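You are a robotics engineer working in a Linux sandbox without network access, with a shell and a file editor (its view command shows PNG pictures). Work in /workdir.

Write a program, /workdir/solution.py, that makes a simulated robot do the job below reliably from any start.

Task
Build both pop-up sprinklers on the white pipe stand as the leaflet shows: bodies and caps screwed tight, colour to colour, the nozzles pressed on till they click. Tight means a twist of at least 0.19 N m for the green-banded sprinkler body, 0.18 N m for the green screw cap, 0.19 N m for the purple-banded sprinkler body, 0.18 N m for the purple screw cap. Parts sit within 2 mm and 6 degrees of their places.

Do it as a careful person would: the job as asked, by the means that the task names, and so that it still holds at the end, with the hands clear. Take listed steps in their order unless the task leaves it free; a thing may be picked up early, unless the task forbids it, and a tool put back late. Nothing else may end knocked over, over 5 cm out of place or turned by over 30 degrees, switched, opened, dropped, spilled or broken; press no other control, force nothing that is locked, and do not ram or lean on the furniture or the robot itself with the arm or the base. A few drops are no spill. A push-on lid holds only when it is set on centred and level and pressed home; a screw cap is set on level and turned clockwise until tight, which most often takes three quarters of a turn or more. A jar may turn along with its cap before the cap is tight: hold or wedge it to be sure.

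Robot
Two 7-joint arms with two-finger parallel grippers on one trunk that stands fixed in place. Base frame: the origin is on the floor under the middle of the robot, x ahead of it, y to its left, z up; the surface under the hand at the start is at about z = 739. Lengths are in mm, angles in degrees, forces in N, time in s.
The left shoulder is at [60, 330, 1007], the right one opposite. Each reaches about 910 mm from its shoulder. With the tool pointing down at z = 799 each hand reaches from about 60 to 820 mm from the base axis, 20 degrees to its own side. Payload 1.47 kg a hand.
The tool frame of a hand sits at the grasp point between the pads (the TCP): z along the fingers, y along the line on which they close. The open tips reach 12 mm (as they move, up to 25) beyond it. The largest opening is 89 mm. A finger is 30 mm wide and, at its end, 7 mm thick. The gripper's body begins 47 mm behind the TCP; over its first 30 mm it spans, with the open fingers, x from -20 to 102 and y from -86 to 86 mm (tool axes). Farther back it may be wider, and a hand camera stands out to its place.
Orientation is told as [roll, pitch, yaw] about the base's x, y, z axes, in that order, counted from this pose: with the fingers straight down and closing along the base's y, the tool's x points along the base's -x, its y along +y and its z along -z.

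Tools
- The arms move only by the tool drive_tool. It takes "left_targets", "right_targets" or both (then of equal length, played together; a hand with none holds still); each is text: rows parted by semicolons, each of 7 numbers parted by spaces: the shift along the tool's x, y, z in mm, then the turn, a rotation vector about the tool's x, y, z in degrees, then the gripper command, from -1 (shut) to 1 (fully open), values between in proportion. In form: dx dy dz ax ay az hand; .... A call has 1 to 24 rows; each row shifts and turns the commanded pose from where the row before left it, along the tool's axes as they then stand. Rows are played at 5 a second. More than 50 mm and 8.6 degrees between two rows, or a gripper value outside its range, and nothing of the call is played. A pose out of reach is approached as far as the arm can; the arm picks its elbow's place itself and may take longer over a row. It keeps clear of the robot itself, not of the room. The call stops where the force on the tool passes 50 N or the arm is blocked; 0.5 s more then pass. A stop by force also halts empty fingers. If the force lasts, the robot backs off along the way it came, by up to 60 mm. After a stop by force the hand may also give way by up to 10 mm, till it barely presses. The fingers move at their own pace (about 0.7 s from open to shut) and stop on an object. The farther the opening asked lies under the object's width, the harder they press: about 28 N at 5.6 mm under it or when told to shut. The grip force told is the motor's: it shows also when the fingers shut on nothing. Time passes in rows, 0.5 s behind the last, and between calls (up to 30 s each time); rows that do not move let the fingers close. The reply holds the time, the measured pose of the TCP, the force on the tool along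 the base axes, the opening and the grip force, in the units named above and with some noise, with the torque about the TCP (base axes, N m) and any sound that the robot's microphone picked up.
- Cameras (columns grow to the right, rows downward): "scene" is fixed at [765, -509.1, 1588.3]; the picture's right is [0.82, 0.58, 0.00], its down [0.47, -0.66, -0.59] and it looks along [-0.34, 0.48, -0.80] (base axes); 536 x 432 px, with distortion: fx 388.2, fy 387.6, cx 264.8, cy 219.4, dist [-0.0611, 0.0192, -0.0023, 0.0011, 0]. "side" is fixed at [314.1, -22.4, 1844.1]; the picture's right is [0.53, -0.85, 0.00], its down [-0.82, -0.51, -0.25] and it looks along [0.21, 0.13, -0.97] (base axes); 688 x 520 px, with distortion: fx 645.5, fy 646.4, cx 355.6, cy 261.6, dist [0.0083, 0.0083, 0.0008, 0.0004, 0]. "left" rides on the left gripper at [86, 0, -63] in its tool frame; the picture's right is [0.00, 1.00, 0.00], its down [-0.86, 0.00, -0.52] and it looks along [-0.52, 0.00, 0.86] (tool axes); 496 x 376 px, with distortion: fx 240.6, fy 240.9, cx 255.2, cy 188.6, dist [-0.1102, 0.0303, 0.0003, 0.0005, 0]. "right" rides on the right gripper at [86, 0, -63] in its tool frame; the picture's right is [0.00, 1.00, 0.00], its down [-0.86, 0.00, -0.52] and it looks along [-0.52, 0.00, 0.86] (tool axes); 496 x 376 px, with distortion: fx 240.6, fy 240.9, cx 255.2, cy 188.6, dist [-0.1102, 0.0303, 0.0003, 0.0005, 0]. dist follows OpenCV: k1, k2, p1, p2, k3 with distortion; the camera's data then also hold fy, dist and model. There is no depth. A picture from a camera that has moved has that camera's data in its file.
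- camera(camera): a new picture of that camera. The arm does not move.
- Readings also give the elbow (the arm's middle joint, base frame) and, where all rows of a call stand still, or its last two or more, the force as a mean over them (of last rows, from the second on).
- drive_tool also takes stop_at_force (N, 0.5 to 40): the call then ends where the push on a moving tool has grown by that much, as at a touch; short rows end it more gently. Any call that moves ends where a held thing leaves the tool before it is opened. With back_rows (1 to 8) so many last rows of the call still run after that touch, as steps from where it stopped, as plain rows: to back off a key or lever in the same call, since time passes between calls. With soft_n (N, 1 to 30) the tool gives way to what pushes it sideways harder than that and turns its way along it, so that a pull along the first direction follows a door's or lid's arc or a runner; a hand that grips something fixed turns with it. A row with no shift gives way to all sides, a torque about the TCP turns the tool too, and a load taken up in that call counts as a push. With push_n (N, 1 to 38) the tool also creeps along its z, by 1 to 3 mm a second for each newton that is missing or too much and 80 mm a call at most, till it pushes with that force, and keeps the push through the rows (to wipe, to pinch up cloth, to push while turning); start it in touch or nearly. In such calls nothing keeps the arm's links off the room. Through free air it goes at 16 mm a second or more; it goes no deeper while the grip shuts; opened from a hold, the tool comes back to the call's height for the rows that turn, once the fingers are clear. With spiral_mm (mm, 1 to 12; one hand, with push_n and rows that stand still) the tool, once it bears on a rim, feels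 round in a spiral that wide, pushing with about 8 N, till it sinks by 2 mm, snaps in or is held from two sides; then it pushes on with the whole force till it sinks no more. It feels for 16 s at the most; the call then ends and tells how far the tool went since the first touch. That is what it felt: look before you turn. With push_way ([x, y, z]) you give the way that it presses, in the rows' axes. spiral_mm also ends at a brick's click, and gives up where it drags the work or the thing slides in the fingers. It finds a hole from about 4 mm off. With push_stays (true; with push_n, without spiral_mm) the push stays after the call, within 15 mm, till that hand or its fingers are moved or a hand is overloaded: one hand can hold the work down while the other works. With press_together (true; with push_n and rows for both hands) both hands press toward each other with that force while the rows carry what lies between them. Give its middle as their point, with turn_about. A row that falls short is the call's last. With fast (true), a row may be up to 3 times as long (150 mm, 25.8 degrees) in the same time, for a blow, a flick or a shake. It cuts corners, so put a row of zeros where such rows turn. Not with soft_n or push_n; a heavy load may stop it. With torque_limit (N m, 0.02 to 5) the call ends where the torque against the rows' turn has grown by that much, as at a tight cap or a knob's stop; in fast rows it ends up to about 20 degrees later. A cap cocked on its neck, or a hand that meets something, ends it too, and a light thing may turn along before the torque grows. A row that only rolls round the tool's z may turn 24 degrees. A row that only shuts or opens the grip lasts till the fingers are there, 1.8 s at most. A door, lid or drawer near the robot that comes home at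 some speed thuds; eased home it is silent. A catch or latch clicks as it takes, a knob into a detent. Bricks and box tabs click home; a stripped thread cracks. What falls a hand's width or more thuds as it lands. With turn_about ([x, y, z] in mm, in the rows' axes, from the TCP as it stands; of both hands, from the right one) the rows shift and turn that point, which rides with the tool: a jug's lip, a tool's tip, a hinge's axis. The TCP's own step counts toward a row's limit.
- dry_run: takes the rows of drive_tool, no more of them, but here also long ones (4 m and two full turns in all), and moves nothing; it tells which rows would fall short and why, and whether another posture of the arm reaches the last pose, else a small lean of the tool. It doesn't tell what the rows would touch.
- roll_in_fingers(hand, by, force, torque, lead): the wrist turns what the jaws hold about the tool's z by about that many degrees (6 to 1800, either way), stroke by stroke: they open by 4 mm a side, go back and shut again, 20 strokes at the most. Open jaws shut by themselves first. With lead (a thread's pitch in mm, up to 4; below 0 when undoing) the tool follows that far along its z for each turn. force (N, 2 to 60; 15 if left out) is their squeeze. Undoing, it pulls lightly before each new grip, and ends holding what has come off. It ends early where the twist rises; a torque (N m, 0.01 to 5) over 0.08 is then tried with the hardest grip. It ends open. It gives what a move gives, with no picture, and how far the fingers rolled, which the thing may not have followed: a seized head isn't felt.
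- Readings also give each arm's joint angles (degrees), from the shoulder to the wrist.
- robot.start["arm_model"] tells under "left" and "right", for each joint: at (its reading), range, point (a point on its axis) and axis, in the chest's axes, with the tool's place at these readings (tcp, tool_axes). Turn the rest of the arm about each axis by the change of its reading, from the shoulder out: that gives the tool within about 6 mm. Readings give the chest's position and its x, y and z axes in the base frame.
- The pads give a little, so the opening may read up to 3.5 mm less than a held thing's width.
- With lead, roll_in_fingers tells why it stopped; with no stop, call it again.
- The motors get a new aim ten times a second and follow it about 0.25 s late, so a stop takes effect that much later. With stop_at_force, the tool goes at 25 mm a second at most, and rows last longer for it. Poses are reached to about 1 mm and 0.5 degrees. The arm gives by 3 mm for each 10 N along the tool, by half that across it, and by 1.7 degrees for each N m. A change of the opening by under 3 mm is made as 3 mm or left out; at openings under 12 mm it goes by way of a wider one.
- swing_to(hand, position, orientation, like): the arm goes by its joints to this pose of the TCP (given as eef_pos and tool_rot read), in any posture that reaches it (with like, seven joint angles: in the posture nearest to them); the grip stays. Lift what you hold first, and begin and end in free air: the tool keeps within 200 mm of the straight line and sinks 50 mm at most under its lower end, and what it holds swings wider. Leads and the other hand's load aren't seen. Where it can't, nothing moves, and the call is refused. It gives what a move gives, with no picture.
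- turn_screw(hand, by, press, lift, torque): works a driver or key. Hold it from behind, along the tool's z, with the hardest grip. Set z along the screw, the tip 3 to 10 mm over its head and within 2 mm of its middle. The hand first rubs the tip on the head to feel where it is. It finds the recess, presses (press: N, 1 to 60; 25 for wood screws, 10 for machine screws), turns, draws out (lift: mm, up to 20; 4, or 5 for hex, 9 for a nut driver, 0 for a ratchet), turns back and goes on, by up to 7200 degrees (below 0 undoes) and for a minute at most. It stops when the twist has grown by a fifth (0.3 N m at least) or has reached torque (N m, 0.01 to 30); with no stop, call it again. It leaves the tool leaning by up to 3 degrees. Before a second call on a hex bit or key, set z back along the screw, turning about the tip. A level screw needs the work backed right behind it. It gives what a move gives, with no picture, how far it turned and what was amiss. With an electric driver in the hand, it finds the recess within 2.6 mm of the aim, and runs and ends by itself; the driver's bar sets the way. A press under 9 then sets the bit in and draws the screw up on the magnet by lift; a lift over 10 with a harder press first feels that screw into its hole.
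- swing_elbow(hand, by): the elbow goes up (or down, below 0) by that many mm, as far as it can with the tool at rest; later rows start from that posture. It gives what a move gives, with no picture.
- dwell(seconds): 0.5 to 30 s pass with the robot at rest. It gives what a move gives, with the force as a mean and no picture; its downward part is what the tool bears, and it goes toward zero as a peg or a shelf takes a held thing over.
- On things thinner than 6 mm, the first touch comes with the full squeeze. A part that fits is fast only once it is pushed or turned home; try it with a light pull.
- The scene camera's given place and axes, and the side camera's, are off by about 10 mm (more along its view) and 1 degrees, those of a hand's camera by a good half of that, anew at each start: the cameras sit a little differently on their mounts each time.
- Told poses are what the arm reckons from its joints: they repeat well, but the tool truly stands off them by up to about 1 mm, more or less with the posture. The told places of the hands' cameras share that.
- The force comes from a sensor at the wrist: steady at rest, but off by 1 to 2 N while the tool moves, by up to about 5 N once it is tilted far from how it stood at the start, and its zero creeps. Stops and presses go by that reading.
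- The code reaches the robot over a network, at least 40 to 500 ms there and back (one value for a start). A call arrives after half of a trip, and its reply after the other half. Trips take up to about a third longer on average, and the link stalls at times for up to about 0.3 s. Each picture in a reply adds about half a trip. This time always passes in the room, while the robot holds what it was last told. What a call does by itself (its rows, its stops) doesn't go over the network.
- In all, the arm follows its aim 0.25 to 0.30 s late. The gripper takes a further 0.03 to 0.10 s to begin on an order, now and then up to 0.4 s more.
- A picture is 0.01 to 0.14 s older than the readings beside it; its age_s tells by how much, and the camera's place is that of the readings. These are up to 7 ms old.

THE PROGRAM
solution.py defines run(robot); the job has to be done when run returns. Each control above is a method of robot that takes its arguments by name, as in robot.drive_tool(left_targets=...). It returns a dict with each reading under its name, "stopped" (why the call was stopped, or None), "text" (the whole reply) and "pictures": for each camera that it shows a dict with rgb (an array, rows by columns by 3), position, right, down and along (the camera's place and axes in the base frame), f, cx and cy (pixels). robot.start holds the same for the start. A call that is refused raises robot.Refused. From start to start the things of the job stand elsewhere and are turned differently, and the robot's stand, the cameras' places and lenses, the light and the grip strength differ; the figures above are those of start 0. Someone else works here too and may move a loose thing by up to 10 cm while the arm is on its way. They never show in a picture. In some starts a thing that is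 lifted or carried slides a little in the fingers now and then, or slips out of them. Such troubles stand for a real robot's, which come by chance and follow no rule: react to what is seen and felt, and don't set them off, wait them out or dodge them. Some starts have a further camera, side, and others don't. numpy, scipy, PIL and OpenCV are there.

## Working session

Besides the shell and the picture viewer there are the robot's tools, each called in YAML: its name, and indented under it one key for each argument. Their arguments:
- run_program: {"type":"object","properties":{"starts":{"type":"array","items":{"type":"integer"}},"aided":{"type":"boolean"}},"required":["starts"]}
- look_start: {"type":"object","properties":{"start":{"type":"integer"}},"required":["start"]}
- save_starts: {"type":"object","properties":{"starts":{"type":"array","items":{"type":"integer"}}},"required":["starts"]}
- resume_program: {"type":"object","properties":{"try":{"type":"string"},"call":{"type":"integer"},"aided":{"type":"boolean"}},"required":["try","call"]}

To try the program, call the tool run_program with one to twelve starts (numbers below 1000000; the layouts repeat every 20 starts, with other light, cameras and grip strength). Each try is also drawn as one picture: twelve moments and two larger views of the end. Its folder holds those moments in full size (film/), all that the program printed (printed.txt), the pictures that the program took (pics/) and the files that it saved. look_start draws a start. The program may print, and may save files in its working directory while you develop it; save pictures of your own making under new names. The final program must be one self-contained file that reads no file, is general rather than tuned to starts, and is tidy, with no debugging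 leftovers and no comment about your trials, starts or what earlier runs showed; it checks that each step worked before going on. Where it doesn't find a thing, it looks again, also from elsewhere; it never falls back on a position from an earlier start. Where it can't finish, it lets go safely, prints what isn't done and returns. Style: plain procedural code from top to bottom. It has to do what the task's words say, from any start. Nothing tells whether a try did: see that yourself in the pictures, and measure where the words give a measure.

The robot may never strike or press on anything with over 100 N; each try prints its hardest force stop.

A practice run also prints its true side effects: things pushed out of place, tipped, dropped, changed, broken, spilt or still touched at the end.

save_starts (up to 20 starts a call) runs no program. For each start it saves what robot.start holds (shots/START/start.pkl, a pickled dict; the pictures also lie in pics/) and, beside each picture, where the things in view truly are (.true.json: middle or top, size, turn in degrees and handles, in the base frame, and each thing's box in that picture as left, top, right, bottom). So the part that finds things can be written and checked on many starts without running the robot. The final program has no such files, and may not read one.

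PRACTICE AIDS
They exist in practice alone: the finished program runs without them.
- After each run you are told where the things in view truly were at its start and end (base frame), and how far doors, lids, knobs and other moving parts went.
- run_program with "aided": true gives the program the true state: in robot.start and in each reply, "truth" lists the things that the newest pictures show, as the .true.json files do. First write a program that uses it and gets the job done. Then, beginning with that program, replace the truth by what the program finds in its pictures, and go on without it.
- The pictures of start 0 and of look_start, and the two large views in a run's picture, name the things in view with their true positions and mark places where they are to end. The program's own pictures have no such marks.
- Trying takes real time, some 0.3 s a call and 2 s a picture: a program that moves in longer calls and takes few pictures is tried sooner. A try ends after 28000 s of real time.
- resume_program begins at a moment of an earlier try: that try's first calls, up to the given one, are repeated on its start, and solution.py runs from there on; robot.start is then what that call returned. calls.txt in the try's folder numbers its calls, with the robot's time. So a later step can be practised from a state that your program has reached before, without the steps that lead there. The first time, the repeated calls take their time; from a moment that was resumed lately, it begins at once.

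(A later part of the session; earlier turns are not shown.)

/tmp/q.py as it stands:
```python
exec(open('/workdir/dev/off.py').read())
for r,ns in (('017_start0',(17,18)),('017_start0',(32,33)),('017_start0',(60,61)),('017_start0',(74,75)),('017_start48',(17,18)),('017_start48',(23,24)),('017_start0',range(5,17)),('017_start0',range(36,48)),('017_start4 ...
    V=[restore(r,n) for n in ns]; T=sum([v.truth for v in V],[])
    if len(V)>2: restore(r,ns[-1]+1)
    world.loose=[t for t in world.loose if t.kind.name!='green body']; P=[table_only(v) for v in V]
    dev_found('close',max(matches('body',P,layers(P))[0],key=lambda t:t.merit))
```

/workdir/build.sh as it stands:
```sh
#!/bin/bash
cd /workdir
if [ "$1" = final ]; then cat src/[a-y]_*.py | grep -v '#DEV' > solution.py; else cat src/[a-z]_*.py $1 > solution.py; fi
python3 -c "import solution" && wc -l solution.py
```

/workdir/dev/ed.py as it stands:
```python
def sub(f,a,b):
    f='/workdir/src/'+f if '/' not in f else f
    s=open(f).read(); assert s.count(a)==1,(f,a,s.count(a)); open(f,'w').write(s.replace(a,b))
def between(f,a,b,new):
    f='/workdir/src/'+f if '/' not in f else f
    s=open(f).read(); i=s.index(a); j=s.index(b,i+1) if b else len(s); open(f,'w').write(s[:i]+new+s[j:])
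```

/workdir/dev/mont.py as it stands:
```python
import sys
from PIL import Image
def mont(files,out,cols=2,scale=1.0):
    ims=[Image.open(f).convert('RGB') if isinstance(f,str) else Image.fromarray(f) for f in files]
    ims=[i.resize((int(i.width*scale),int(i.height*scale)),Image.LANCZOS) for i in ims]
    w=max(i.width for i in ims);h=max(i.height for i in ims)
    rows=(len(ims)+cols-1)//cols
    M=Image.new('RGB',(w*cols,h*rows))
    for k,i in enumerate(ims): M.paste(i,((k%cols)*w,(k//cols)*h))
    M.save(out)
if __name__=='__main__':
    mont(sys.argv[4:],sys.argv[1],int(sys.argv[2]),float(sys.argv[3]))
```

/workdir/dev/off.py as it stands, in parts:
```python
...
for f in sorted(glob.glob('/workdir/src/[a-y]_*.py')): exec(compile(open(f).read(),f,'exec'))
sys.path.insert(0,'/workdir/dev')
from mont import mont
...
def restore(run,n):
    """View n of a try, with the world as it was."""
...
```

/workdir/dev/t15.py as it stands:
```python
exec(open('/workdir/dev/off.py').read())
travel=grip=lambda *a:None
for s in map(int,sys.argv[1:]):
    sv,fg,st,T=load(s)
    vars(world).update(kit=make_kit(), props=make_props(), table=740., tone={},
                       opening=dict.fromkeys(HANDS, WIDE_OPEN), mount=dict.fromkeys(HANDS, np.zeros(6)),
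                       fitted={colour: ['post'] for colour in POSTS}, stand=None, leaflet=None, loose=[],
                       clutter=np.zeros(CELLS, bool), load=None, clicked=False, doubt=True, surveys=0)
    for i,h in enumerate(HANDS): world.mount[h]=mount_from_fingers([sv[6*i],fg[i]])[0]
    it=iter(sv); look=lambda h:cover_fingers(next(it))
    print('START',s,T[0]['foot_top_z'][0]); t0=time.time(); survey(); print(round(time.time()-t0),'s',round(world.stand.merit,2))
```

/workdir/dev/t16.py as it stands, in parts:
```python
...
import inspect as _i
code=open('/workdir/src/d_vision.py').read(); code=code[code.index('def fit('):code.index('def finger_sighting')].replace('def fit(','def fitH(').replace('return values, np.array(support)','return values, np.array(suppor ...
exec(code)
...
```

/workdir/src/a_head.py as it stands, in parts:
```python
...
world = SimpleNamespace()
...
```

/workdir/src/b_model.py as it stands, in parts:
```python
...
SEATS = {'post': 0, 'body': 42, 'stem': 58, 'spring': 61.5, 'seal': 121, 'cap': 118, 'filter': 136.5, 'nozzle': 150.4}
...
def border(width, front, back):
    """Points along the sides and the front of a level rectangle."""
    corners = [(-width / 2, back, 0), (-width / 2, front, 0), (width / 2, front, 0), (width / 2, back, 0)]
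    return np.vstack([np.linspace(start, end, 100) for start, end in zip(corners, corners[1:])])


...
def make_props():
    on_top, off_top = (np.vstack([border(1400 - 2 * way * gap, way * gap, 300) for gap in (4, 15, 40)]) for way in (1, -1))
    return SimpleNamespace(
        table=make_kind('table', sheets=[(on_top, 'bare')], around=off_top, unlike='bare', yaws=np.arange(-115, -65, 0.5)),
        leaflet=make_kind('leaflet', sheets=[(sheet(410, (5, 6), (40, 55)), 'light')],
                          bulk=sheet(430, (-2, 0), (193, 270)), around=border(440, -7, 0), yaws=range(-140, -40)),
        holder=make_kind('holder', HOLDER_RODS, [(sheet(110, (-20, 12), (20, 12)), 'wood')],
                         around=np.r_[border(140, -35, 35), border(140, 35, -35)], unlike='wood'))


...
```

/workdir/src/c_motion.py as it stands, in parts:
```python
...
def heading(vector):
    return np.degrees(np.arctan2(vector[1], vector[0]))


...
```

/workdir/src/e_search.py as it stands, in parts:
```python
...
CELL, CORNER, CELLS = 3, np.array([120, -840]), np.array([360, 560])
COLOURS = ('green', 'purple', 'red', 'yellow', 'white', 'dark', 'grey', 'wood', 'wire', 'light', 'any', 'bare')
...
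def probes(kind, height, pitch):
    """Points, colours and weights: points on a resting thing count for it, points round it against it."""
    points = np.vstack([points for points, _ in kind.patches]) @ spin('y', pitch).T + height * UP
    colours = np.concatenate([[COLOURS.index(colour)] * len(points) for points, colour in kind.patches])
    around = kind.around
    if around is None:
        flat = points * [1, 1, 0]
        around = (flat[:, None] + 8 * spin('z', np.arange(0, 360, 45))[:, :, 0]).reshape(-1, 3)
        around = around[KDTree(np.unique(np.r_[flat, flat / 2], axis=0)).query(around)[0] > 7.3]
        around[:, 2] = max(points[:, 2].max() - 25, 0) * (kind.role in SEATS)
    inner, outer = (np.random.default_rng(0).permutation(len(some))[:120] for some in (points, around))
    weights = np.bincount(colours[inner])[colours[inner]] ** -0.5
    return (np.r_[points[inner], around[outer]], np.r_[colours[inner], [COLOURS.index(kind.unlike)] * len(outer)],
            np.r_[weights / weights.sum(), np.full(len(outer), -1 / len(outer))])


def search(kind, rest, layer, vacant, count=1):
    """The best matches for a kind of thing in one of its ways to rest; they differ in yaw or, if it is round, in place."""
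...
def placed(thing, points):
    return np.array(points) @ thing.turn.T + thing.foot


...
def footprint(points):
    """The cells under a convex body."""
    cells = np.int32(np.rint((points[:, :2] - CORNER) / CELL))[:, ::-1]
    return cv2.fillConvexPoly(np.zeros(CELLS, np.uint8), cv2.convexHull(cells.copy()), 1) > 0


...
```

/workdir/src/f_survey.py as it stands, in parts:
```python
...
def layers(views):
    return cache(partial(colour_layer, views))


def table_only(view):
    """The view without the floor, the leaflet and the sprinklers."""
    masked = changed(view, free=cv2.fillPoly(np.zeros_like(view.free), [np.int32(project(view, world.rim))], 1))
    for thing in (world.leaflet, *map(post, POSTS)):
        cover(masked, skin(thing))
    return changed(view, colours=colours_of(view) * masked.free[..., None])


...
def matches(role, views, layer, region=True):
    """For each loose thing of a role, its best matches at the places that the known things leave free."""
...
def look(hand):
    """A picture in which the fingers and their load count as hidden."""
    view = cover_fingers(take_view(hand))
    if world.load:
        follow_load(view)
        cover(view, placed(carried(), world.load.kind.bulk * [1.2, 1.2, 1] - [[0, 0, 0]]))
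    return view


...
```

View /workdir/v/a.png

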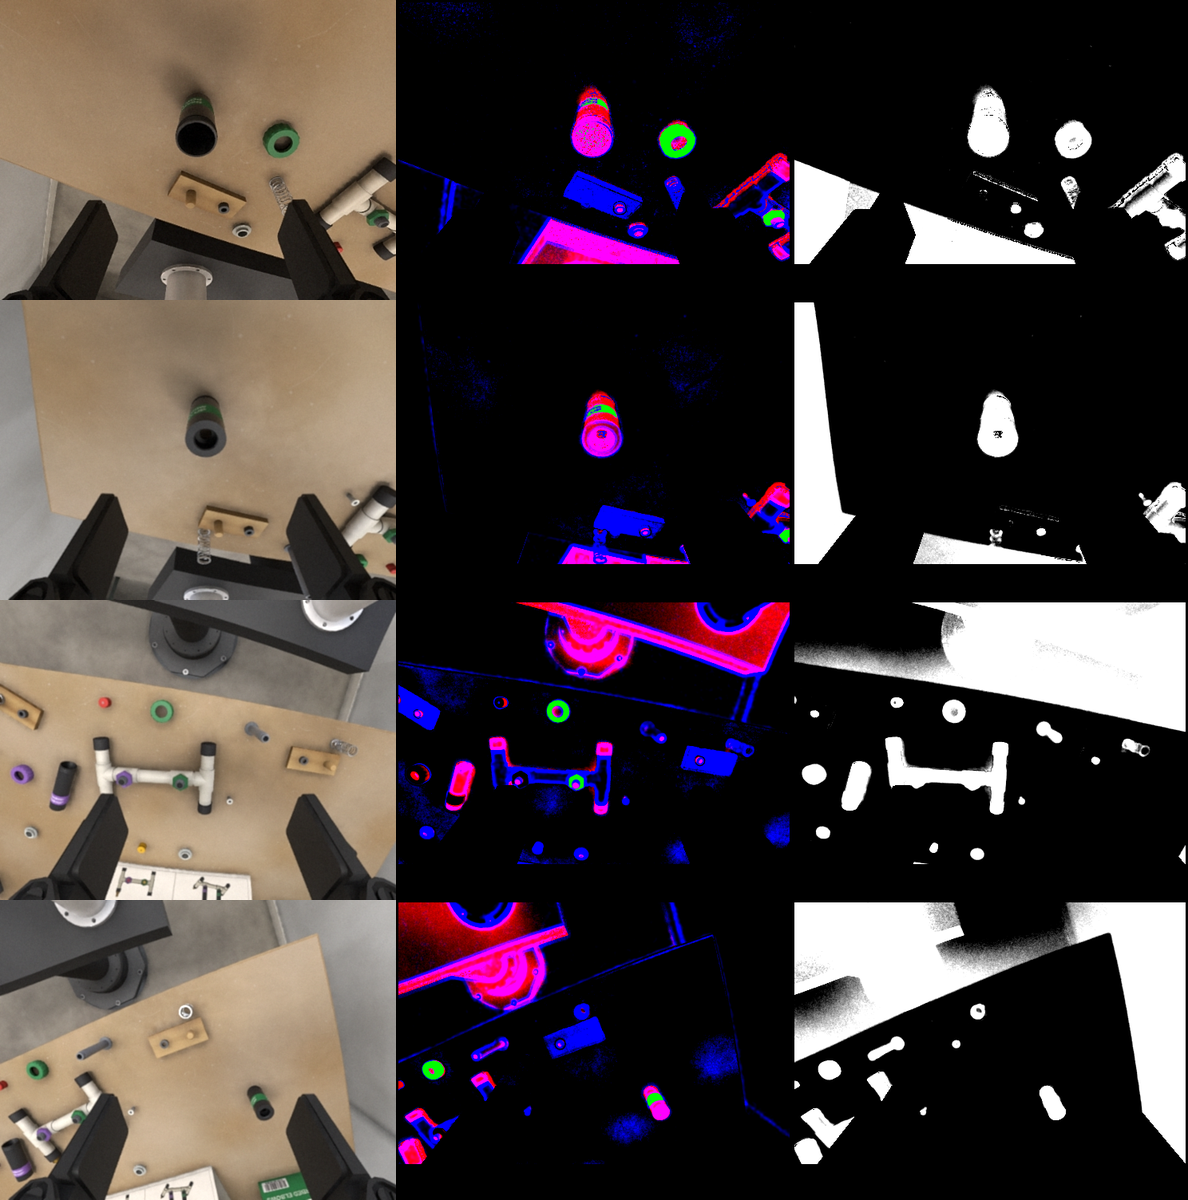

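```bash
cd /workdir && python3 - <<'E'
import sys; sys.path.insert(0,'dev')
from ed import *
sub('b_model.py',"way * gap, 300) for gap","way * gap, 750) for gap")
sub('e_search.py',"""    around = kind.around
""","""    if kind.role == 'body' and pitch % 180 == 0:
        colours[:] = COLOURS.index('dark')
    around = kind.around
""") if False else None
s=open('src/d_vision.py').read(); print('colours = np.concatenate' in s)
E
grep -n "around = kind.around" src/*.py
python3 - <<'E'
import sys; sys.path.insert(0,'/workdir/dev')
from ed import *
sub('e_search.py',"""    around = kind.around
""","""    if kind.role == 'body' and pitch % 180 == 0:
        colours[:] = COLOURS.index('dark')
    around = kind.around
""")
E
cat > /tmp/q3.py <<'E'
exec(open('/workdir/dev/off.py').read())
def test(views):
    layer=layers(views)
    t,=search(world.props.table,(0,0),layer,np.ones(CELLS,bool))
    top=footprint(placed(t, np.r_[border(1390, 5, 375), border(-1390, 745, 375)]))
    l,=search(world.props.leaflet,(0,0),layer,ndimage.minimum_filter(top, 30))
    print(t.foot.round(),round(heading(t.turn[:,0]),1),round(t.score,2),'leaflet',l.foot.round(),round(heading(l.turn[:,0]),1),round(l.score,2),flush=True)
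for r,e in [('017_start0',e) for e in (16,31,47,59,73,87)]+[('017_start48',16),('017_start48',36)]:
    V=[restore(r,n) for n in range(e-11,e+1)]; restore(r,e+1); test(V)
E
OMP_NUM_THREADS=1 python3 /tmp/q3.py & OMP_NUM_THREADS=1 python3 /tmp/q.py > /tmp/q.out; wait; cat /tmp/q.out
```

```text
False
src/e_search.py:63:    around = kind.around
[311.  50. 739.] -84.5 0.67 leaflet [768. 194. 739.] -82.0 0.96
[314.  47. 739.] -84.0 0.64 leaflet [771. 191. 739.] -81.0 0.96
[314.  50. 739.] -84.5 0.69 leaflet [774. 188. 739.] -83.0 0.93
[314.  47. 739.] -84.0 0.63 leaflet [768. 194. 739.] -82.0 0.96
[314.  50. 739.] -84.5 0.66 leaflet [771. 191. 739.] -81.0 0.96
[311.  50. 739.] -84.5 0.71 leaflet [774. 188. 739.] -83.0 0.93
[225.  64. 735.] -89.5 0.86 leaflet [705.  66. 735.] -87.0 0.93
[225.  67. 735.] -89.5 0.86 leaflet [705.  63. 735.] -87.0 0.93
   close green body 90 [0.48 0.88 1.65 0.72] false [90.    0.54  0.41  1.05 17.71]
   close green body 90 [0.61 0.85 1.7  0.52] false [90.    0.51  0.48  1.06 14.62]
   close green body 0 [ 0.23  0.29  0.94 -1.  ] false None
   close green body 0 [ 0.15  0.38  0.7  -1.  ] false None
   close green body 90 [0.42 0.77 1.6  0.3 ] false [90.    0.45  0.42  0.92 15.66]
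   close green body 180 [  0.21   0.38   0.81 110.12] false [180.     0.21   0.38   0.81 110.12]
   close green body 90 [0.33 0.83 1.53 0.63] false [90.    0.33  0.53  1.1  21.27]
   close green body 0 [ 0.08  0.21  0.39 -1.  ] false None
   close green body 0 [0.37 0.76 1.6  1.18] false [180.     0.36   0.7    1.27 100.8 ]
```

```bash
cd /workdir && cat > /tmp/q2.py <<'E'
exec(open('/workdir/dev/off.py').read())
r,ns,c='017_start48',(23,24),(444,513)
V=[restore(r,n) for n in ns]
world.loose=[t for t in world.loose if t.kind.name!='green body']; P=[table_only(v) for v in V]
L=layers(P); k=world.kit['green']['body']
pts,col,w=probes(k,0,0)
val=np.array([L(4*round(p[2]/4))[cc][tuple(np.int_(np.rint((p[:2]+c-CORNER)/CELL)))] for p,cc in zip(pts,col)])
print((w>0).sum(),(w<0).sum(),val[w>0].mean(),val[w<0].mean()); print(np.c_[pts,val][w<0][:30].round())
E
OMP_NUM_THREADS=1 python3 /tmp/q2.py
```

```text
120 120 197.875 133.1
[[ 20. -14.  60.   0.]
 [ 14.  20.  60. 250.]
 [-20.  14.  60.   6.]
 [ 20.  14.  60. 250.]
 [ -0. -25.  60. 125.]
 [-22.   8.  60. 125.]
 [-14.  20.  60.   0.]
 [-20.  14.  60.   6.]
 [-14.  20.  60.   0.]
 [ 22.  -6.  60.  89.]
 [ -0. -25.  60. 125.]
 [ 22.  -8.  60.   0.]
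 [-25.   0.  60. 125.]
 [ 20.  14.  60. 250.]
 [  0.  25.  60. 125.]
 [ -8.  22.  60. 125.]
 [ 14. -20.  60.   0.]
 [-25.   0.  60. 125.]
 [ 22.   6.  60. 250.]
 [  0.  25.  60. 125.]
 [-20.  14.  60.   6.]
 [ 14.  20.  60. 250.]
 [  6.  22.  60. 159.]
 [ 22.   8.  60. 250.]
 [ -8. -22.  60. 250.]
 [-22.   8.  60. 125.]
 [ 20. -14.  60.   0.]
 [  6.  22.  60. 159.]
 [ 22.   6.  60. 250.]
 [-14. -20.  60. 250.]]
```

```bash
cd /workdir && sed -i "s/colours\[:\] = COLOURS.index('dark')/colours[:] = COLOURS.index('any')/" src/e_search.py && cat > /tmp/q.py <<'E'
exec(open('/workdir/dev/off.py').read())
for r,ns in (('017_start0',(60,61)),('017_start0',(74,75)),('017_start48',(23,24)),('017_start0',range(36,48)),('017_start0',range(48,60)),('017_start48',range(25,37))):
    restore(r,17); keep={k:getattr(world,k) for k in('top','clutter','rim','leaflet')}
    V=[restore(r,n) for n in ns]; T=sum([v.truth for v in V],[])
    if len(V)>2: restore(r,ns[-1]+1)
    vars(world).update(keep)
    world.loose=[]; P=[table_only(v) for v in V]
    M=matches('body',P,layers(P))[0]
    print(r,ns,[(t.rest[1],t.foot[:2].round(),np.round([t.score,t.merit],2)) for t in sorted(M,key=lambda t:-t.merit)[:3]])
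E
OMP_NUM_THREADS=1 python3 /tmp/q.py | sed 's/np.int64//g;s/array//g' & OMP_NUM_THREADS=1 python3 dev/t15.py 49 > /tmp/q.out; wait; cat /tmp/q.out
```

```text
017_start0 (60, 61) [(0, ([562., 562.]), ([0.41, 0.82])), (180, ([565., 565.]), ([0.36, 0.49])), ((90), ([567., 523.]), ([0.2 , 0.35]))]
017_start0 (74, 75) [(0, ([552., 551.]), ([0.2 , 1.21])), (0, ([560., 566.]), ([0.37, 0.76])), (180, ([563., 570.]), ([0.36, 0.62]))]
017_start48 (23, 24) [(180, ([451., 523.]), ([0.31, 0.8 ])), (0, ([389.,  29.]), ([0.19, 0.66])), (0, ([456., 528.]), ([0.43, 0.59]))]
017_start0 range(36, 48) [(180, ([554., 554.]), ([0.26, 1.73])), (0, ([554., 554.]), ([0.36, 1.54])), ((90), ([555., 527.]), ([0.26, 0.52]))]
017_start0 range(48, 60) [(0, ([554., 554.]), ([0.36, 1.46])), ((90), ([520., 546.]), ([0.18, 0.5 ])), (0, ([ 635., -134.]), ([0.27, 0.47]))]
017_start48 range(25, 37) [(0, ([445., 514.]), ([0.51, 1.6 ])), (180, ([445., 514.]), ([0.53, 1.27])), (0, ([458., 397.]), ([0.28, 0.42]))]
START 49 733.0
   survey short stem 0 [0.64 0.63 1.55 0.7 ] false [  0.     0.49   0.65   1.41 421.54]
   survey short spring 0 [0.59 0.62 1.61 1.95] false [  0.     0.49   0.67   1.38 772.89]
table 733.1 stand [538.7 219.8 733.6] 0.29 0.65
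20 s 1.4
```

```bash
cd /workdir && python3 - <<'E'
import sys; sys.path.insert(0,'/workdir/dev')
from ed import *
sub('e_search.py',"around[:, 2] = max(points[:, 2].max() - 25, 0) * (kind.role in SEATS)","around[::2, 2] = (points[:, 2].max() - 5) * (kind.role in SEATS)")
E
(OMP_NUM_THREADS=1 python3 /tmp/q.py | sed 's/np.int64//g;s/array//g'; OMP_NUM_THREADS=1 python3 dev/t15.py 42 43 45 46) & OMP_NUM_THREADS=1 python3 dev/t15.py 47 48 49 52 55 56 > /tmp/q.out; wait; cat /tmp/q.out
```

```text
017_start0 (60, 61) [(180, ([553., 554.]), ([0.36, 1.61])), (0, ([555., 554.]), ([0.4 , 1.42])), ((90), ([525., 536.]), ([0.21, 0.53]))]
017_start0 (74, 75) [(180, ([553., 554.]), ([0.35, 1.57])), (0, ([554., 555.]), ([0.36, 1.39])), ((90), ([561., 518.]), ([0.22, 0.47]))]
017_start48 (23, 24) [(0, ([445., 514.]), ([0.65, 1.42])), (180, ([445., 514.]), ([0.62, 1.18]))]
017_start0 range(36, 48) [(180, ([554., 554.]), ([0.55, 1.73])), (0, ([554., 554.]), ([0.58, 1.54])), (180, ([ 632., -133.]), ([0.34, 0.41]))]
017_start0 range(48, 60) [(180, ([554., 554.]), ([0.53, 1.77])), (0, ([554., 554.]), ([0.57, 1.46])), (180, ([ 634., -134.]), ([0.35, 0.42]))]
017_start48 range(25, 37) [(0, ([445., 514.]), ([0.57, 1.6 ])), (180, ([445., 514.]), ([0.58, 1.27]))]
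START 42 739.0
   survey short stem 0 [0.69 0.79 1.66 0.63] false [  0.     0.69   0.68   1.58 546.55]
   survey tall spring 0 [0.53 0.72 1.5  0.43] false [  0.     0.56   0.66   1.47 566.29]
table 738.7 stand [621.2 199.2 738.6] 0.35 0.75
19 s 1.56
START 43 749.0
   survey short stem 0 [0.61 0.72 1.6  2.18] false [  0.     0.67   0.79   1.73 419.05]
table 749.9 stand [575.9  -4.4 750. ] 0.2 0.72
19 s 1.48
START 45 737.0
   survey tall stem 0 [0.63 0.76 1.6  0.88] false [  0.     0.52   0.73   1.57 319.2 ]
table 737.5 stand [614.1 -31.4 737.5] 0.39 0.72
19 s 1.45
START 46 749.0
   survey short stem 0 [0.69 0.7  1.6  0.05] false [  0.     0.63   0.71   1.51 602.82]
   survey tall stem 0 [0.67 0.8  1.62 0.57] false [  0.     0.47   0.69   1.43 601.74]
table 748.3 stand [474.  206.9 747.7] 0.21 0.72
19 s 1.47
START 47 748.0
   survey short stem 0 [0.75 0.76 1.69 1.67] false [  0.     0.73   0.62   1.48 644.  ]
   survey short spring 0 [0.64 0.74 1.6  2.29] false [  0.     0.72   0.73   1.53 907.96]
table 747.2 stand [546.4   4.4 747.2] 0.24 0.67
19 s 1.42
START 48 736.0
   survey short stem 0 [0.71 0.73 1.66 0.52] false [  0.     0.57   0.72   1.47 366.34]
   survey tall stem 0 [0.54 0.82 1.6  0.65] false [  0.     0.51   0.6    1.41 365.06]
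table 736.1 stand [443.3  98.6 736.2] 0.31 0.71
18 s 1.45
START 49 733.0
   survey short stem 0 [0.73 0.63 1.55 0.7 ] false [  0.     0.55   0.65   1.41 421.54]
   survey short spring 0 [0.67 0.62 1.61 1.95] false [  0.     0.54   0.67   1.38 772.89]
table 733.1 stand [538.7 219.8 733.6] 0.29 0.65
18 s 1.4
START 52 740.0
   survey purple body 90 [0.3  0.59 1.26 4.62] false [ 90.     0.25   0.29   0.53 445.4 ]
   survey purple cap 180 [  0.34   0.43   1.18 101.98] false [ 90.     0.39   0.33   0.74 206.36]
   survey red nozzle 0 [0.77 0.6  1.57 4.04] false None
   survey short stem 0 [0.68 0.51 1.3  0.91] false [  0.     0.59   0.49   1.19 598.1 ]
   survey tall stem 0 [0.61 0.52 1.27 3.23] false [  0.     0.45   0.38   0.99 601.06]
   survey seal 0 [0.64 0.73 1.36 4.65] false None
   survey short spring 0 [0.68 0.65 1.68 4.42] false [  0.     0.44   0.72   1.3  685.35]
   survey tall spring 0 [0.42 0.71 1.45 1.78] false [  0.     0.48   0.51   1.29 691.56]
   survey filter 0 [0.54 0.69 1.27 4.75] false [ 90.     0.54   0.45   0.92 405.6 ]
table 739.8 stand [579.   73.8 739.6] 0.33 0.55
20 s 1.23
START 55 740.0
   survey tall stem 0 [0.74 0.75 1.65 0.59] false [  0.     0.51   0.74   1.47 716.63]
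table 740.4 stand [587.8 143.  740.3] 0.33 0.78
19 s 1.56
START 56 749.0
   survey short stem 0 [0.68 0.67 1.59 0.75] false [  0.     0.67   0.57   1.37 557.52]
   survey tall stem 0 [0.68 0.71 1.55 0.25] false [  0.     0.49   0.53   1.3  557.65]
   survey short spring 0 [0.7  0.76 1.68 1.27] false [  0.     0.63   0.75   1.53 834.94]
table 750.2 stand [453.2 -74.7 750.2] 0.19 0.71
19 s 1.4
```

```bash
cd /workdir && sed -i 's/ \* \[1.2, 1.2, 1\] - \[\[0, 0, 0\]\]))/ * [1.2, 1.2, 1]))/' src/f_survey.py && ./build.sh
```

```text
1475 solution.py
```

run_program:
  starts: [0,48,30,24]
  aided: true

```text
start 0: the program ran to its end; ended at 1734 s after 1316 calls; force stops 0; side effects: none; picture: runs/018_start0/film.png
truly, at the start (base frame, mm): white pipe stand middle [520.0, 86.0, 765.0], turned -78.0 degrees; short riser stem middle [349.0, 259.0, 788.0], turned 155.0 degrees; short riser spring middle [328.0, 456.0, 769.0], turned -28.0 degrees; wiper seal middle [710.0, 201.0, 746.0], turned 146.0 degrees; nozzle filter middle [518.0, 261.0, 750.0], turned -48.0 degrees; tall riser stem middle [687.0, -39.0, 806.0], turned 101.0 degrees; tall riser spring middle [423.0, -285.0, 798.0], turned -108.0 degrees; wiper seal middle [770.0, -220.0, 746.0], turned 34.0 degrees; nozzle filter middle [553.0, -313.0, 750.0], turned 98.0 degrees; green-banded sprinkler body middle [583.0, 440.0, 758.0], turned 14.0 degrees; green screw cap middle [363.0, 69.0, 748.0], turned 111.0 degrees; yellow spray nozzle middle [720.0, 87.0, 747.0], turned 92.0 degrees; purple-banded sprinkler body middle [590.0, -125.0, 758.0], turned -12.0 degrees; purple screw cap middle [595.0, -238.0, 748.0], turned 77.0 degrees; red spray nozzle middle [375.0,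 -52.0, 747.0], turned 107.0 degrees; wooden parts holder middle [379.0, 420.0, 758.0], turned -84.0 degrees
truly, at the end (base frame, mm): white pipe stand middle [518.0, 88.0, 765.0], turned -77.0 degrees; short riser stem middle [489.0, 144.0, 851.0], turned -37.0 degrees; short riser spring middle [489.0, 145.0, 835.0], turned 85.0 degrees; wiper seal middle [489.0, 144.0, 881.0], turned -43.0 degrees; nozzle filter middle [490.0, 143.0, 892.0], turned -98.0 degrees; tall riser stem middle [516.0, 26.0, 868.0], turned -112.0 degrees; wiper seal middle [516.0, 27.0, 916.0], turned 177.0 degrees; nozzle filter middle [516.0, 26.0, 926.0], turned 133.0 degrees; green-banded sprinkler body middle [490.0, 143.0, 828.0], turned -29.0 degrees; green screw cap middle [490.0, 143.0, 878.0], turned 77.0 degrees; yellow spray nozzle middle [489.0, 144.0, 903.0], turned 96.0 degrees; purple-banded sprinkler body middle [516.0, 26.0, 845.0], turned 180.0 degrees; purple screw cap middle [516.0, 26.0, 913.0], turned 34.0 degrees; red spray nozzle middle [515.0, 27.0, 939.0], turned 126.0 degrees; wooden parts holder middle [379.0, 420.0, 758.0], turned -84.0 degrees
Trying again: the filter does not go in.
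Both sprinklers are built.

start 48: the program ran to its end; ended at 1918 s after 1411 calls; force stops 0; side effects: none; picture: runs/018_start48/film.png
truly, at the start (base frame, mm): white pipe stand middle [458.0, 99.0, 762.0], turned -90.0 degrees; short riser stem middle [642.0, 138.0, 785.0], turned 82.0 degrees; short riser spring middle [400.0, 344.0, 766.0], turned -143.0 degrees; wiper seal middle [278.0, 324.0, 743.0], turned 5.0 degrees; nozzle filter middle [333.0, 196.0, 747.0], turned -118.0 degrees; tall riser stem middle [278.0, 104.0, 803.0], turned -175.0 degrees; tall riser spring middle [379.0, -273.0, 795.0], turned -95.0 degrees; wiper seal middle [509.0, -137.0, 743.0], turned -145.0 degrees; nozzle filter middle [282.0, -376.0, 747.0], turned -114.0 degrees; green-banded sprinkler body middle [478.0, 477.0, 755.0], turned 172.0 degrees; green screw cap middle [463.0, 395.0, 745.0], turned 130.0 degrees; yellow spray nozzle middle [277.0, 151.0, 744.0], turned -170.0 degrees; purple-banded sprinkler body middle [560.0, -325.0, 755.0], turned -83.0 degrees; purple screw cap middle [424.0, -87.0, 745.0], turned -111.0 degrees; red spray nozzle middle [324.0, 91.0, 744.0], turned -26.0 degrees; wooden parts holder middle [381.0, -243.0, 755.0], turned -95.0 degrees
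truly, at the end (base frame, mm): white pipe stand middle [458.0, 98.0, 762.0], turned -90.0 degrees; short riser stem middle [442.0, 158.0, 847.0], turned -9.0 degrees; wiper seal middle [442.0, 157.0, 873.0], turned -130.0 degrees; nozzle filter middle [442.0, 157.0, 888.0], turned -95.0 degrees; tall riser stem middle [442.0, 38.0, 866.0], turned 37.0 degrees; tall riser spring middle [442.0, 39.0, 850.0], turned 170.0 degrees; wiper seal middle [443.0, 38.0, 917.0], turned 82.0 degrees; nozzle filter middle [443.0, 38.0, 924.0], turned -38.0 degrees; green-banded sprinkler body middle [443.0, 158.0, 824.0], turned 29.0 degrees; green screw cap middle [443.0, 158.0, 874.0], turned 115.0 degrees; yellow spray nozzle middle [442.0, 158.0, 899.0], turned 176.0 degrees; purple-banded sprinkler body middle [442.0, 38.0, 843.0], turned 81.0 degrees; purple screw cap middle [443.0, 38.0, 914.0], turned -99.0 degrees; red spray nozzle middle [442.0, 38.0, 935.0], turned -42.0 degrees; wooden parts holder middle [323.0, 427.0, 755.0], turned -89.0 degrees
Trying again: the purple body lies otherwise than it seemed.
Trying again: the filter does not go in.
Both sprinklers are built.

start 30: the program ran to its end; ended at 1893 s after 1378 calls; force stops 0; side effects: none; picture: runs/018_start30/film.png
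truly, at the start (base frame, mm): white pipe stand middle [576.0, 135.0, 772.0], turned -84.0 degrees; short riser stem middle [625.0, 370.0, 795.0], turned -155.0 degrees; short riser spring middle [680.0, 420.0, 775.0], turned -175.0 degrees; wiper seal middle [410.0, 186.0, 752.0], turned -172.0 degrees; nozzle filter middle [516.0, 557.0, 756.0], turned 52.0 degrees; tall riser stem middle [658.0, -186.0, 812.0], turned 138.0 degrees; tall riser spring middle [457.0, -311.0, 804.0], turned -112.0 degrees; wiper seal middle [713.0, -30.0, 752.0], turned 54.0 degrees; nozzle filter middle [754.0, -116.0, 756.0], turned -154.0 degrees; green-banded sprinkler body middle [489.0, 405.0, 764.0], turned -99.0 degrees; green screw cap middle [427.0, -2.0, 754.0], turned -72.0 degrees; yellow spray nozzle middle [451.0, 145.0, 754.0], turned -179.0 degrees; purple-banded sprinkler body middle [719.0, 122.0, 764.0], turned -101.0 degrees; purple screw cap middle [594.0, -259.0, 754.0], turned -114.0 degrees; red spray nozzle middle [427.0, 301.0, 754.0], turned 70.0 degrees; wooden parts holder middle [403.0, 478.0, 764.0], turned -84.0 degrees
truly, at the end (base frame, mm): white pipe stand middle [577.0, 135.0, 772.0], turned -85.0 degrees; short riser stem middle [556.0, 194.0, 856.0], turned -163.0 degrees; short riser spring middle [555.0, 193.0, 840.0], turned -178.0 degrees; wiper seal middle [557.0, 194.0, 886.0], turned -175.0 degrees; nozzle filter middle [557.0, 193.0, 897.0], turned 21.0 degrees; tall riser stem middle [567.0, 74.0, 875.0], turned 131.0 degrees; tall riser spring middle [568.0, 74.0, 860.0], turned 30.0 degrees; wiper seal middle [567.0, 74.0, 921.0], turned 14.0 degrees; nozzle filter middle [568.0, 74.0, 933.0], turned -135.0 degrees; green-banded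 sprinkler body middle [557.0, 193.0, 833.0], turned 164.0 degrees; green screw cap middle [557.0, 193.0, 883.0], turned 124.0 degrees; yellow spray nozzle middle [556.0, 194.0, 907.0], turned -159.0 degrees; purple-banded sprinkler body middle [568.0, 74.0, 852.0], turned 122.0 degrees; purple screw cap middle [568.0, 74.0, 920.0], turned 19.0 degrees; red spray nozzle middle [568.0, 74.0, 944.0], turned 41.0 degrees; wooden parts holder middle [403.0, 478.0, 764.0], turned -84.0 degrees
Trying again: the yellow nozzle is not where it was.
Trying again: the yellow nozzle is not where it was.
Both sprinklers are built.

start 24: the program ran to its end; ended at 1294 s after 662 calls; force stops 0; side effects: none; picture: runs/018_start24/film.png
truly, at the start (base frame, mm): white pipe stand middle [568.0, 119.0, 766.0], turned -102.0 degrees; short riser stem middle [635.0, 335.0, 789.0], turned -1.0 degrees; short riser spring middle [443.0, 406.0, 770.0], turned 34.0 degrees; wiper seal middle [765.0, 201.0, 747.0], turned 121.0 degrees; nozzle filter middle [434.0, 187.0, 751.0], turned 21.0 degrees; tall riser stem middle [530.0, -118.0, 807.0], turned -118.0 degrees; tall riser spring middle [350.0, -233.0, 799.0], turned -76.0 degrees; wiper seal middle [551.0, -196.0, 747.0], turned -46.0 degrees; nozzle filter middle [638.0, -211.0, 751.0], turned -34.0 degrees; green-banded sprinkler body middle [734.0, 99.0, 759.0], turned -147.0 degrees; green screw cap middle [748.0, 312.0, 749.0], turned 175.0 degrees; yellow spray nozzle middle [447.0, 251.0, 748.0], turned 128.0 degrees; purple-banded sprinkler body middle [367.0, -45.0, 759.0], turned -54.0 degrees; purple screw cap middle [566.0, -314.0, 749.0], turned 161.0 degrees; red spray nozzle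 middle [583.0, -69.0, 748.0], turned -157.0 degrees; wooden parts holder middle [343.0, -204.0, 759.0], turned -76.0 degrees
truly, at the end (base frame, mm): white pipe stand middle [444.0, 330.0, 766.0], turned -176.0 degrees; short riser stem middle [597.0, 252.0, 751.0], turned -34.0 degrees; short riser spring middle [454.0, 302.0, 751.0], turned -178.0 degrees; wiper seal middle [765.0, 201.0, 747.0], turned 121.0 degrees; nozzle filter middle [434.0, 187.0, 751.0], turned 21.0 degrees; tall riser stem middle [530.0, -118.0, 807.0], turned -118.0 degrees; tall riser spring middle [350.0, -233.0, 799.0], turned -76.0 degrees; wiper seal middle [551.0, -196.0, 747.0], turned -46.0 degrees; nozzle filter middle [638.0, -211.0, 751.0], turned -34.0 degrees; green-banded sprinkler body middle [503.0, 350.0, 830.0], turned -106.0 degrees; green screw cap middle [748.0, 312.0, 749.0], turned 175.0 degrees; yellow spray nozzle middle [448.0, 251.0, 748.0], turned 127.0 degrees; purple-banded sprinkler body middle [367.0, -45.0, 759.0], turned -54.0 degrees; purple screw cap middle [566.0, -314.0, 749.0], turned 161.0 degrees; red spray nozzle middle [583.0, -69.0, 748.0], turned -157.0 degrees; wooden parts holder middle [511.0, 499.0, 759.0], turned -102.0 degrees
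Trying again: the green body does not go in.
Trying again: the short spring is not where it was.
Trying again: the short stem is not where it was.
Trying again: the left arm did not get there.
Trying again: the left arm did not get there.
Trying again: the green body has left the fingers.
Stopped: the green body is nowhere to be seen.
```

```bash
cd /workdir; cut -c1-220 runs/018_start0/log.txt | grep -v "survey\|near" | head -120
```

```text
[16 p2] mount left [(array([-2.61644049,  2.58946289, 10.32915094, -0.06903629,  0.15200481, -0.19024386]), 0.9764865)]
[31 p4] mount right [(array([ 2.33586104, -0.15018766,  5.24835882,  0.38649952,  0.35660961, -0.21036406]), 0.9864865)]
[131 p16] table 739.1 stand [504.8  83.2 738.6] 0.34 0.63
[131 p16] PLAN green body [624. 450. 757.] 206 ('left', 45.0, 13.800258919356736, False)
[176 p18]    close green body [583. 439. 758.] 90 score 0.64 0.82 1.64 err 0.8 
[184 p19]   low [0.05 0.06 0.59] z 1.29 0.81 0.81 0.78
[191 p19]   gripped 37.2 36.4 [ 0.13 -0.23 -0.23  0.13 -0.21  0.2 ] [0.  0.  0.1 0.  0.  0. ] [ 0.1 -0.2  0.3]
[203 p20]   TRUTH load off [0.1 0.1 0.6] tilt 28 30.1
[203 p20]   load [ 0.99 -0.37 -1.63] [0.68] [0.37] 0.88 37.2
[210 p21]   TRUTH load off [ 0.5 -0.2  0.4] tilt 43 44.9
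[210 p21]   load [ 0.69 -0.12 -1.74] [0.73] [0.33] 0.83 37.2
[216 p22]   TRUTH load off [ 0.5 -0.3  0.3] tilt 2 0.0
[216 p22]   load [ 0.82 -0.3  -1.97] [0.76] [0.38] 0.74 37.2
[220 p22]   set down [ 0.1 -0.3  1. ] [-0.3 -0.1  2.7]
[223 p22] PLAN green body [579. 348. 740.] 2 ('left', 0.0, 0.0, True)
[234 p23]   TRUTH green-banded sprinkler body [578.0, 347.0, 781.0] 34.0 0 [739.0, 824.0]
[239 p24]    close green body [578. 346. 781.] 0 score 0.67 0.6 1.44 err 0.5 
[244 p25]   low [-0.14  0.27  0.18] z 0.03 0.61 0.69 0.82
[249 p25]   gripped 37.2 36.4 [ 0.29 -0.25  1.   -0.3   0.5  -0.1 ] [ 0.   0.1  0.   0.1  0.  -0. ] [-0.2  0.  -0.4]
[257 p26]   load [0.66 0.21 0.17] [0.77] [0.46] 0.88 37.2
[264 p27]   load [ 0.57 -0.24  0.2 ] [0.72] [0.58] 0.45 37.2
[264 p27]   stand [ 0.3 -0.9  0.8] 0.73
[268 p28]   load [ 1.15  0.   -0.02] [0.61] [0.46] 1.15 37.2
[268 p28]   aim [-0.23  0.02  0.  ] 0.64 [0. 0. 0.] 0.64
[280 p28]   tight 0.62 5.4
[280 p28]   FITTED green body [0.  0.3 5.4] [0.3 2.  5. ] False
[294 p29]   TRUTH green-banded sprinkler body [493.0, 142.0, 829.0] 119.0 0 [786.0, 871.0]
[300 p30]   CHECK [0.33 0.46 1.79] 0.45 0.89
[300 p30] PLAN purple body [ 649. -136.  758.] 214 ('right', 35.0, 348.6814165876067, False)
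[321 p32]    close purple body [ 590. -125.  757.] 90 score 0.71 0.74 1.58 err 0.4 
[329 p33]   low [0.18 0.16 0.63] z 0.61 0.77 0.88 0.76
[338 p33]   gripped 37.2 36.4 [   0.11   -0.17    0.08 -360.04    0.16   -0.2 ] [-0.1  0.   0.1  0.   0.   0. ] [-0.1  0.1  0.5]
[350 p34]   TRUTH load off [-0.4 -0.2  0.5] tilt 38 40.3
[350 p34]   load [ 0.46 -0.78 -1.91] [0.57] [0.47] -0.43 37.2
[357 p35]   TRUTH load off [-0.3 -0.2  1.6] tilt 53 55.5
[357 p35]   load [ 0.35 -0.76 -1.97] [0.72] [0.51] -0.58 37.2
[364 p36]   TRUTH load off [-0.4 -0.2  1.8] tilt 3 0.1
[364 p36]   load [ 0.49 -0.61 -1.88] [0.7] [0.54] -0.02 37.2
[370 p36]   set down [-0.6  0.6  0.8] [-0.7 -0.3  2.4]
[372 p36] PLAN purple body [578. 106. 740.] 5 ('left', 0.0, 330.0, True)
[390 p37]   TRUTH purple-banded sprinkler body [577.0, 110.0, 799.0] -69.0 0 [739.0, 859.0]
[396 p38]    close purple body [577. 110. 799.] 0 score 0.5 0.67 1.4 err 0.4 
[400 p39]   low [0.07 0.06 0.02] z -0.09 0.67 0.7 0.86
[406 p39]   gripped 36.7 36.4 [   0.78   -0.54    0.2  -359.8    -0.1     0.3 ] [-0.7  0.9 -0.1  0.   0.   0. ] [-0.5 -0.1  0.5]
[413 p40]   load [ 0.57 -0.77  1.04] [0.54] [0.36] 1.07 36.7
[421 p41]   load [ 0.98 -0.29  0.17] [0.77] [0.51] 0.82 36.7
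[421 p41]   stand [0.3 0.8 0.4] 0.74
[426 p42]   load [ 1.05 -0.27  0.26] [0.74] [0.43] 1.0 36.7
[426 p42]   aim [-0.07 -0.29  0.  ] 0.68 [0. 0. 0.] 0.68
[438 p42]   tight 1.99 5.0
[438 p42]   FITTED purple body [-0.7 -0.6  5. ] [-2.7  0.6  6.3] False
[451 p43]   TRUTH purple-banded sprinkler body [517.0, 24.0, 846.0] 32.0 0 [786.0, 906.0]
[457 p44]   CHECK [0.19 0.68 2.11] 0.62 0.9
[457 p44] PLAN short stem [349. 259. 739.] 9 ('right', 0.0, 64.03272424205772, True)
[478 p46]    close short stem [349. 258. 788.] 0 score 0.75 0.61 1.54 err 0.7 
[482 p47]   low [-0.21  0.07  0.17] z -0.24 0.63 0.73 0.9
[488 p47]   gripped 16.8 16.6 [-0.26 -0.21  0.41  0.17 -0.1   0.2 ] [ 0.   0.   0.   0.   0.1 -0. ] [ 0.1 -0.4  0.1]
[498 p48]   load [0.04 0.1  0.35] [0.5] [0.47] 0.25 16.8
[505 p49]   load [-0.63  0.24  0.28] [0.83] [0.8] -0.31 16.8
[505 p49]   stand [-0.4  0.3 -0.6] 0.57
[508 p50]   load [-0.93  0.14  0.36] [0.79] [0.56] -0.69 16.8
[508 p50]   aim [ 0.27  0.26 -0.  ] 0.59 [0. 0. 0.] 0.59
[535 p50]   FITTED short stem [0.8 0.1 5.4] [-1.2 -1.4  6.3] False
[547 p51]   TRUTH short riser stem [492.0, 142.0, 852.0] 137.0 0 [802.0, 901.0]
[552 p52]   CHECK [0.04 0.03 0.48] 0.34 0.86
[552 p52] PLAN tall stem [687. -38. 739.] 11 ('right', 0.0, 389.9674395374144, True)
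[564 p54]    close tall stem [687. -39. 806.] 0 score 0.73 0.72 1.56 err 0.4 
[569 p55]   low [-0.1   0.03  0.27] z -0.25 0.73 0.74 0.68
[578 p55]   gripped 16.3 16.6 [  -0.27   -0.24    0.01 -360.07   -0.1     0.  ] [0.1 0.  0.  0.  0.  0. ] [0.4 0.3 0. ]
[588 p56]   load [-0.36  0.15  0.29] [0.7] [0.69] -0.2 16.3
[594 p57]   load [-0.59  0.    0.22] [0.84] [0.66] -0.53 16.3
[594 p57]   stand [-0.1 -0.  -0.1] 0.58
[596 p58]   load [-0.37  0.07  0.19] [0.8] [0.79] -0.26 16.3
[596 p58]   aim [0.01 0.04 0.  ] 0.66 [0. 0. 0.] 0.66
[632 p58]   FITTED tall stem [0.4 1.  5.4] [-1.6 -1.1  6.2] False
[645 p59]   TRUTH tall riser stem [517.0, 25.0, 869.0] 108.0 0 [802.0, 936.0]
[650 p60]   CHECK [ 0.5  -0.54  1.13] 0.33 0.85
[650 p60] PLAN short spring [329. 456. 738.] 9 ('left', 0.0, 390.1739350702536, True)
[667 p62]    close short spring [329. 456. 769.] 0 score 0.72 0.83 1.86 err 0.7 
[672 p63]   low [ 0.02  0.09 -0.12] z -0.04 0.82 0.8 0.84
[678 p63]   gripped 22.8 22.4 [   0.12    0.39   -0.04 -359.57   -0.4    -0.1 ] [ 0.   0.   0.  -0.   0.1  0. ] [-0.3  0.4 -0.9]
[690 p64]   load [ 0.85 -0.13 -0.09] [0.68] [0.44] 0.71 22.8
[696 p65]   load [ 0.26 -0.11  0.58] [0.71] [0.63] 0.25 22.4
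[696 p65]   stand [ 0.2 -0.3  0.9] 0.59
[700 p66]   load [ 0.33 -0.12 -1.28] [0.75] [0.64] 0.33 22.4
[700 p66]   aim [ 0.69 -0.27  0.  ] 0.65 [-0.44 -0.11  0.  ] 0.39
[714 p66]   FITTED short spring [ 0.5 -1.  78.6] [-0.2 -0.2  4.3] False
[724 p67]   TRUTH short riser spring [492.0, 140.0, 836.0] -102.0 0 [806.0, 866.0]
[730 p68] PLAN tall spring [ 424. -284.  751.] 6 ('right', 0.0, 10.563040843022112, True)
[744 p70]    close tall spring [ 423. -285.  798.] 0 score 0.76 0.69 1.58 err 0.5 
[748 p71]   low [-0.01 -0.17  0.02] z 0.03 0.73 0.78 0.85
[753 p71]   gripped 22.4 22.4 [-0.24  0.01  0.16 -0.06  0.   -0.2 ] [ 0.   0.   0.  -0.   0.1 -0. ] [-0.   0.7  0.3]
[762 p72]   load [ 0.53 -0.6   0.2 ] [0.87] [0.8] 0.32 22.4
[769 p73]   load [ 0.83 -0.48  0.17] [0.87] [0.62] 0.58 22.4
[769 p73]   stand [-0.1  0.7 -0.5] 0.57
[771 p74]   load [ 0.45 -0.26  0.13] [0.69] [0.61] 0.28 22.4
[771 p74]   aim [ 0.05 -0.44  0.  ] 0.65 [ 0.44 -0.92  0.  ] 0.42
[786 p74]   FITTED tall spring [  0.2   0.  113.5] [-0.9 -0.4  5.2] False
[789 p74]   >>  ['heard: thud'] {} 36.4
[797 p75]   TRUTH tall riser spring [516.0, 25.0, 853.0] -71.0 0 [806.0, 901.0]
[802 p76] PLAN seal [710. 202. 739.] 10 ('left', 0.0, 325.2590503802063, True)
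[820 p78]    close seal [710. 201. 746.] 0 score 0.97 0.97 1.74 err 0.2 
[824 p79]   low [ 0.19  0.34 -0.27] z -0.05 0.87 0.83 0.34
[830 p79]   gripped 24.0 24 [  -0.08    0.     -0.2  -360.36   -0.1     0.  ] [0.1 0.1 0.  0.  0.  0. ] [-0.  -0.3  0.5]
[840 p80]   load [-0.15  0.   -0.39] [0.71] [0.7] -0.18 24.0
[847 p81]   load [ 0.02  0.19 -0.93] [0.71] [0.59] 0.16 24.0
[847 p81]   stand [-0.2 -1.3  0.5] 0.63
[850 p82]   load [-0.43  0.43 -0.75] [0.73] [0.75] -0.03 24.0
[850 p82]   aim [0.16 0.13 0.  ] 0.62 [-0.05 -0.13  0.  ] 0.45
[870 p82]   FITTED seal [ 0.8 -0.8 15. ] [ 0.  -0.4 12. ] False
[884 p83]   TRUTH wiper seal [492.0, 141.0, 882.0] 110.0 1 [875.0, 889.0]
[890 p84]   CHECK [ 0.07 -0.28  1.24] 0.48 0.55
[890 p84] PLAN seal [ 771. -219.  739.] 12 ('right', 0.0, 364.15976829784256, True)
[909 p86]    close seal [ 770. -220.  746.] 0 score 0.89 0.75 1.52 err 0.1 
[915 p87]   low [-0.19 -0.18  0.39] z 0.13 0.76 0.84 0.35
[926 p87]   gripped 24.0 24 [  -0.32   -0.04    0.4  -359.66   -0.4     0.2 ] [ 0.2 -0.1  0.   0.   0.   0. ] [0.2 0.3 2.4]
[938 p88]   load [-0.37 -0.21 -0.28] [0.63] [0.41] -0.71 24.0
[944 p89]   load [-0.59  0.08 -0.35] [0.78] [0.5] -0.54 24.0
[944 p89]   stand [ 0.   0.7 -0.9] 0.5
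[947 p90]   load [-0.19 -0.09 -0.64] [0.72] [0.58] -0.42 24.0
```

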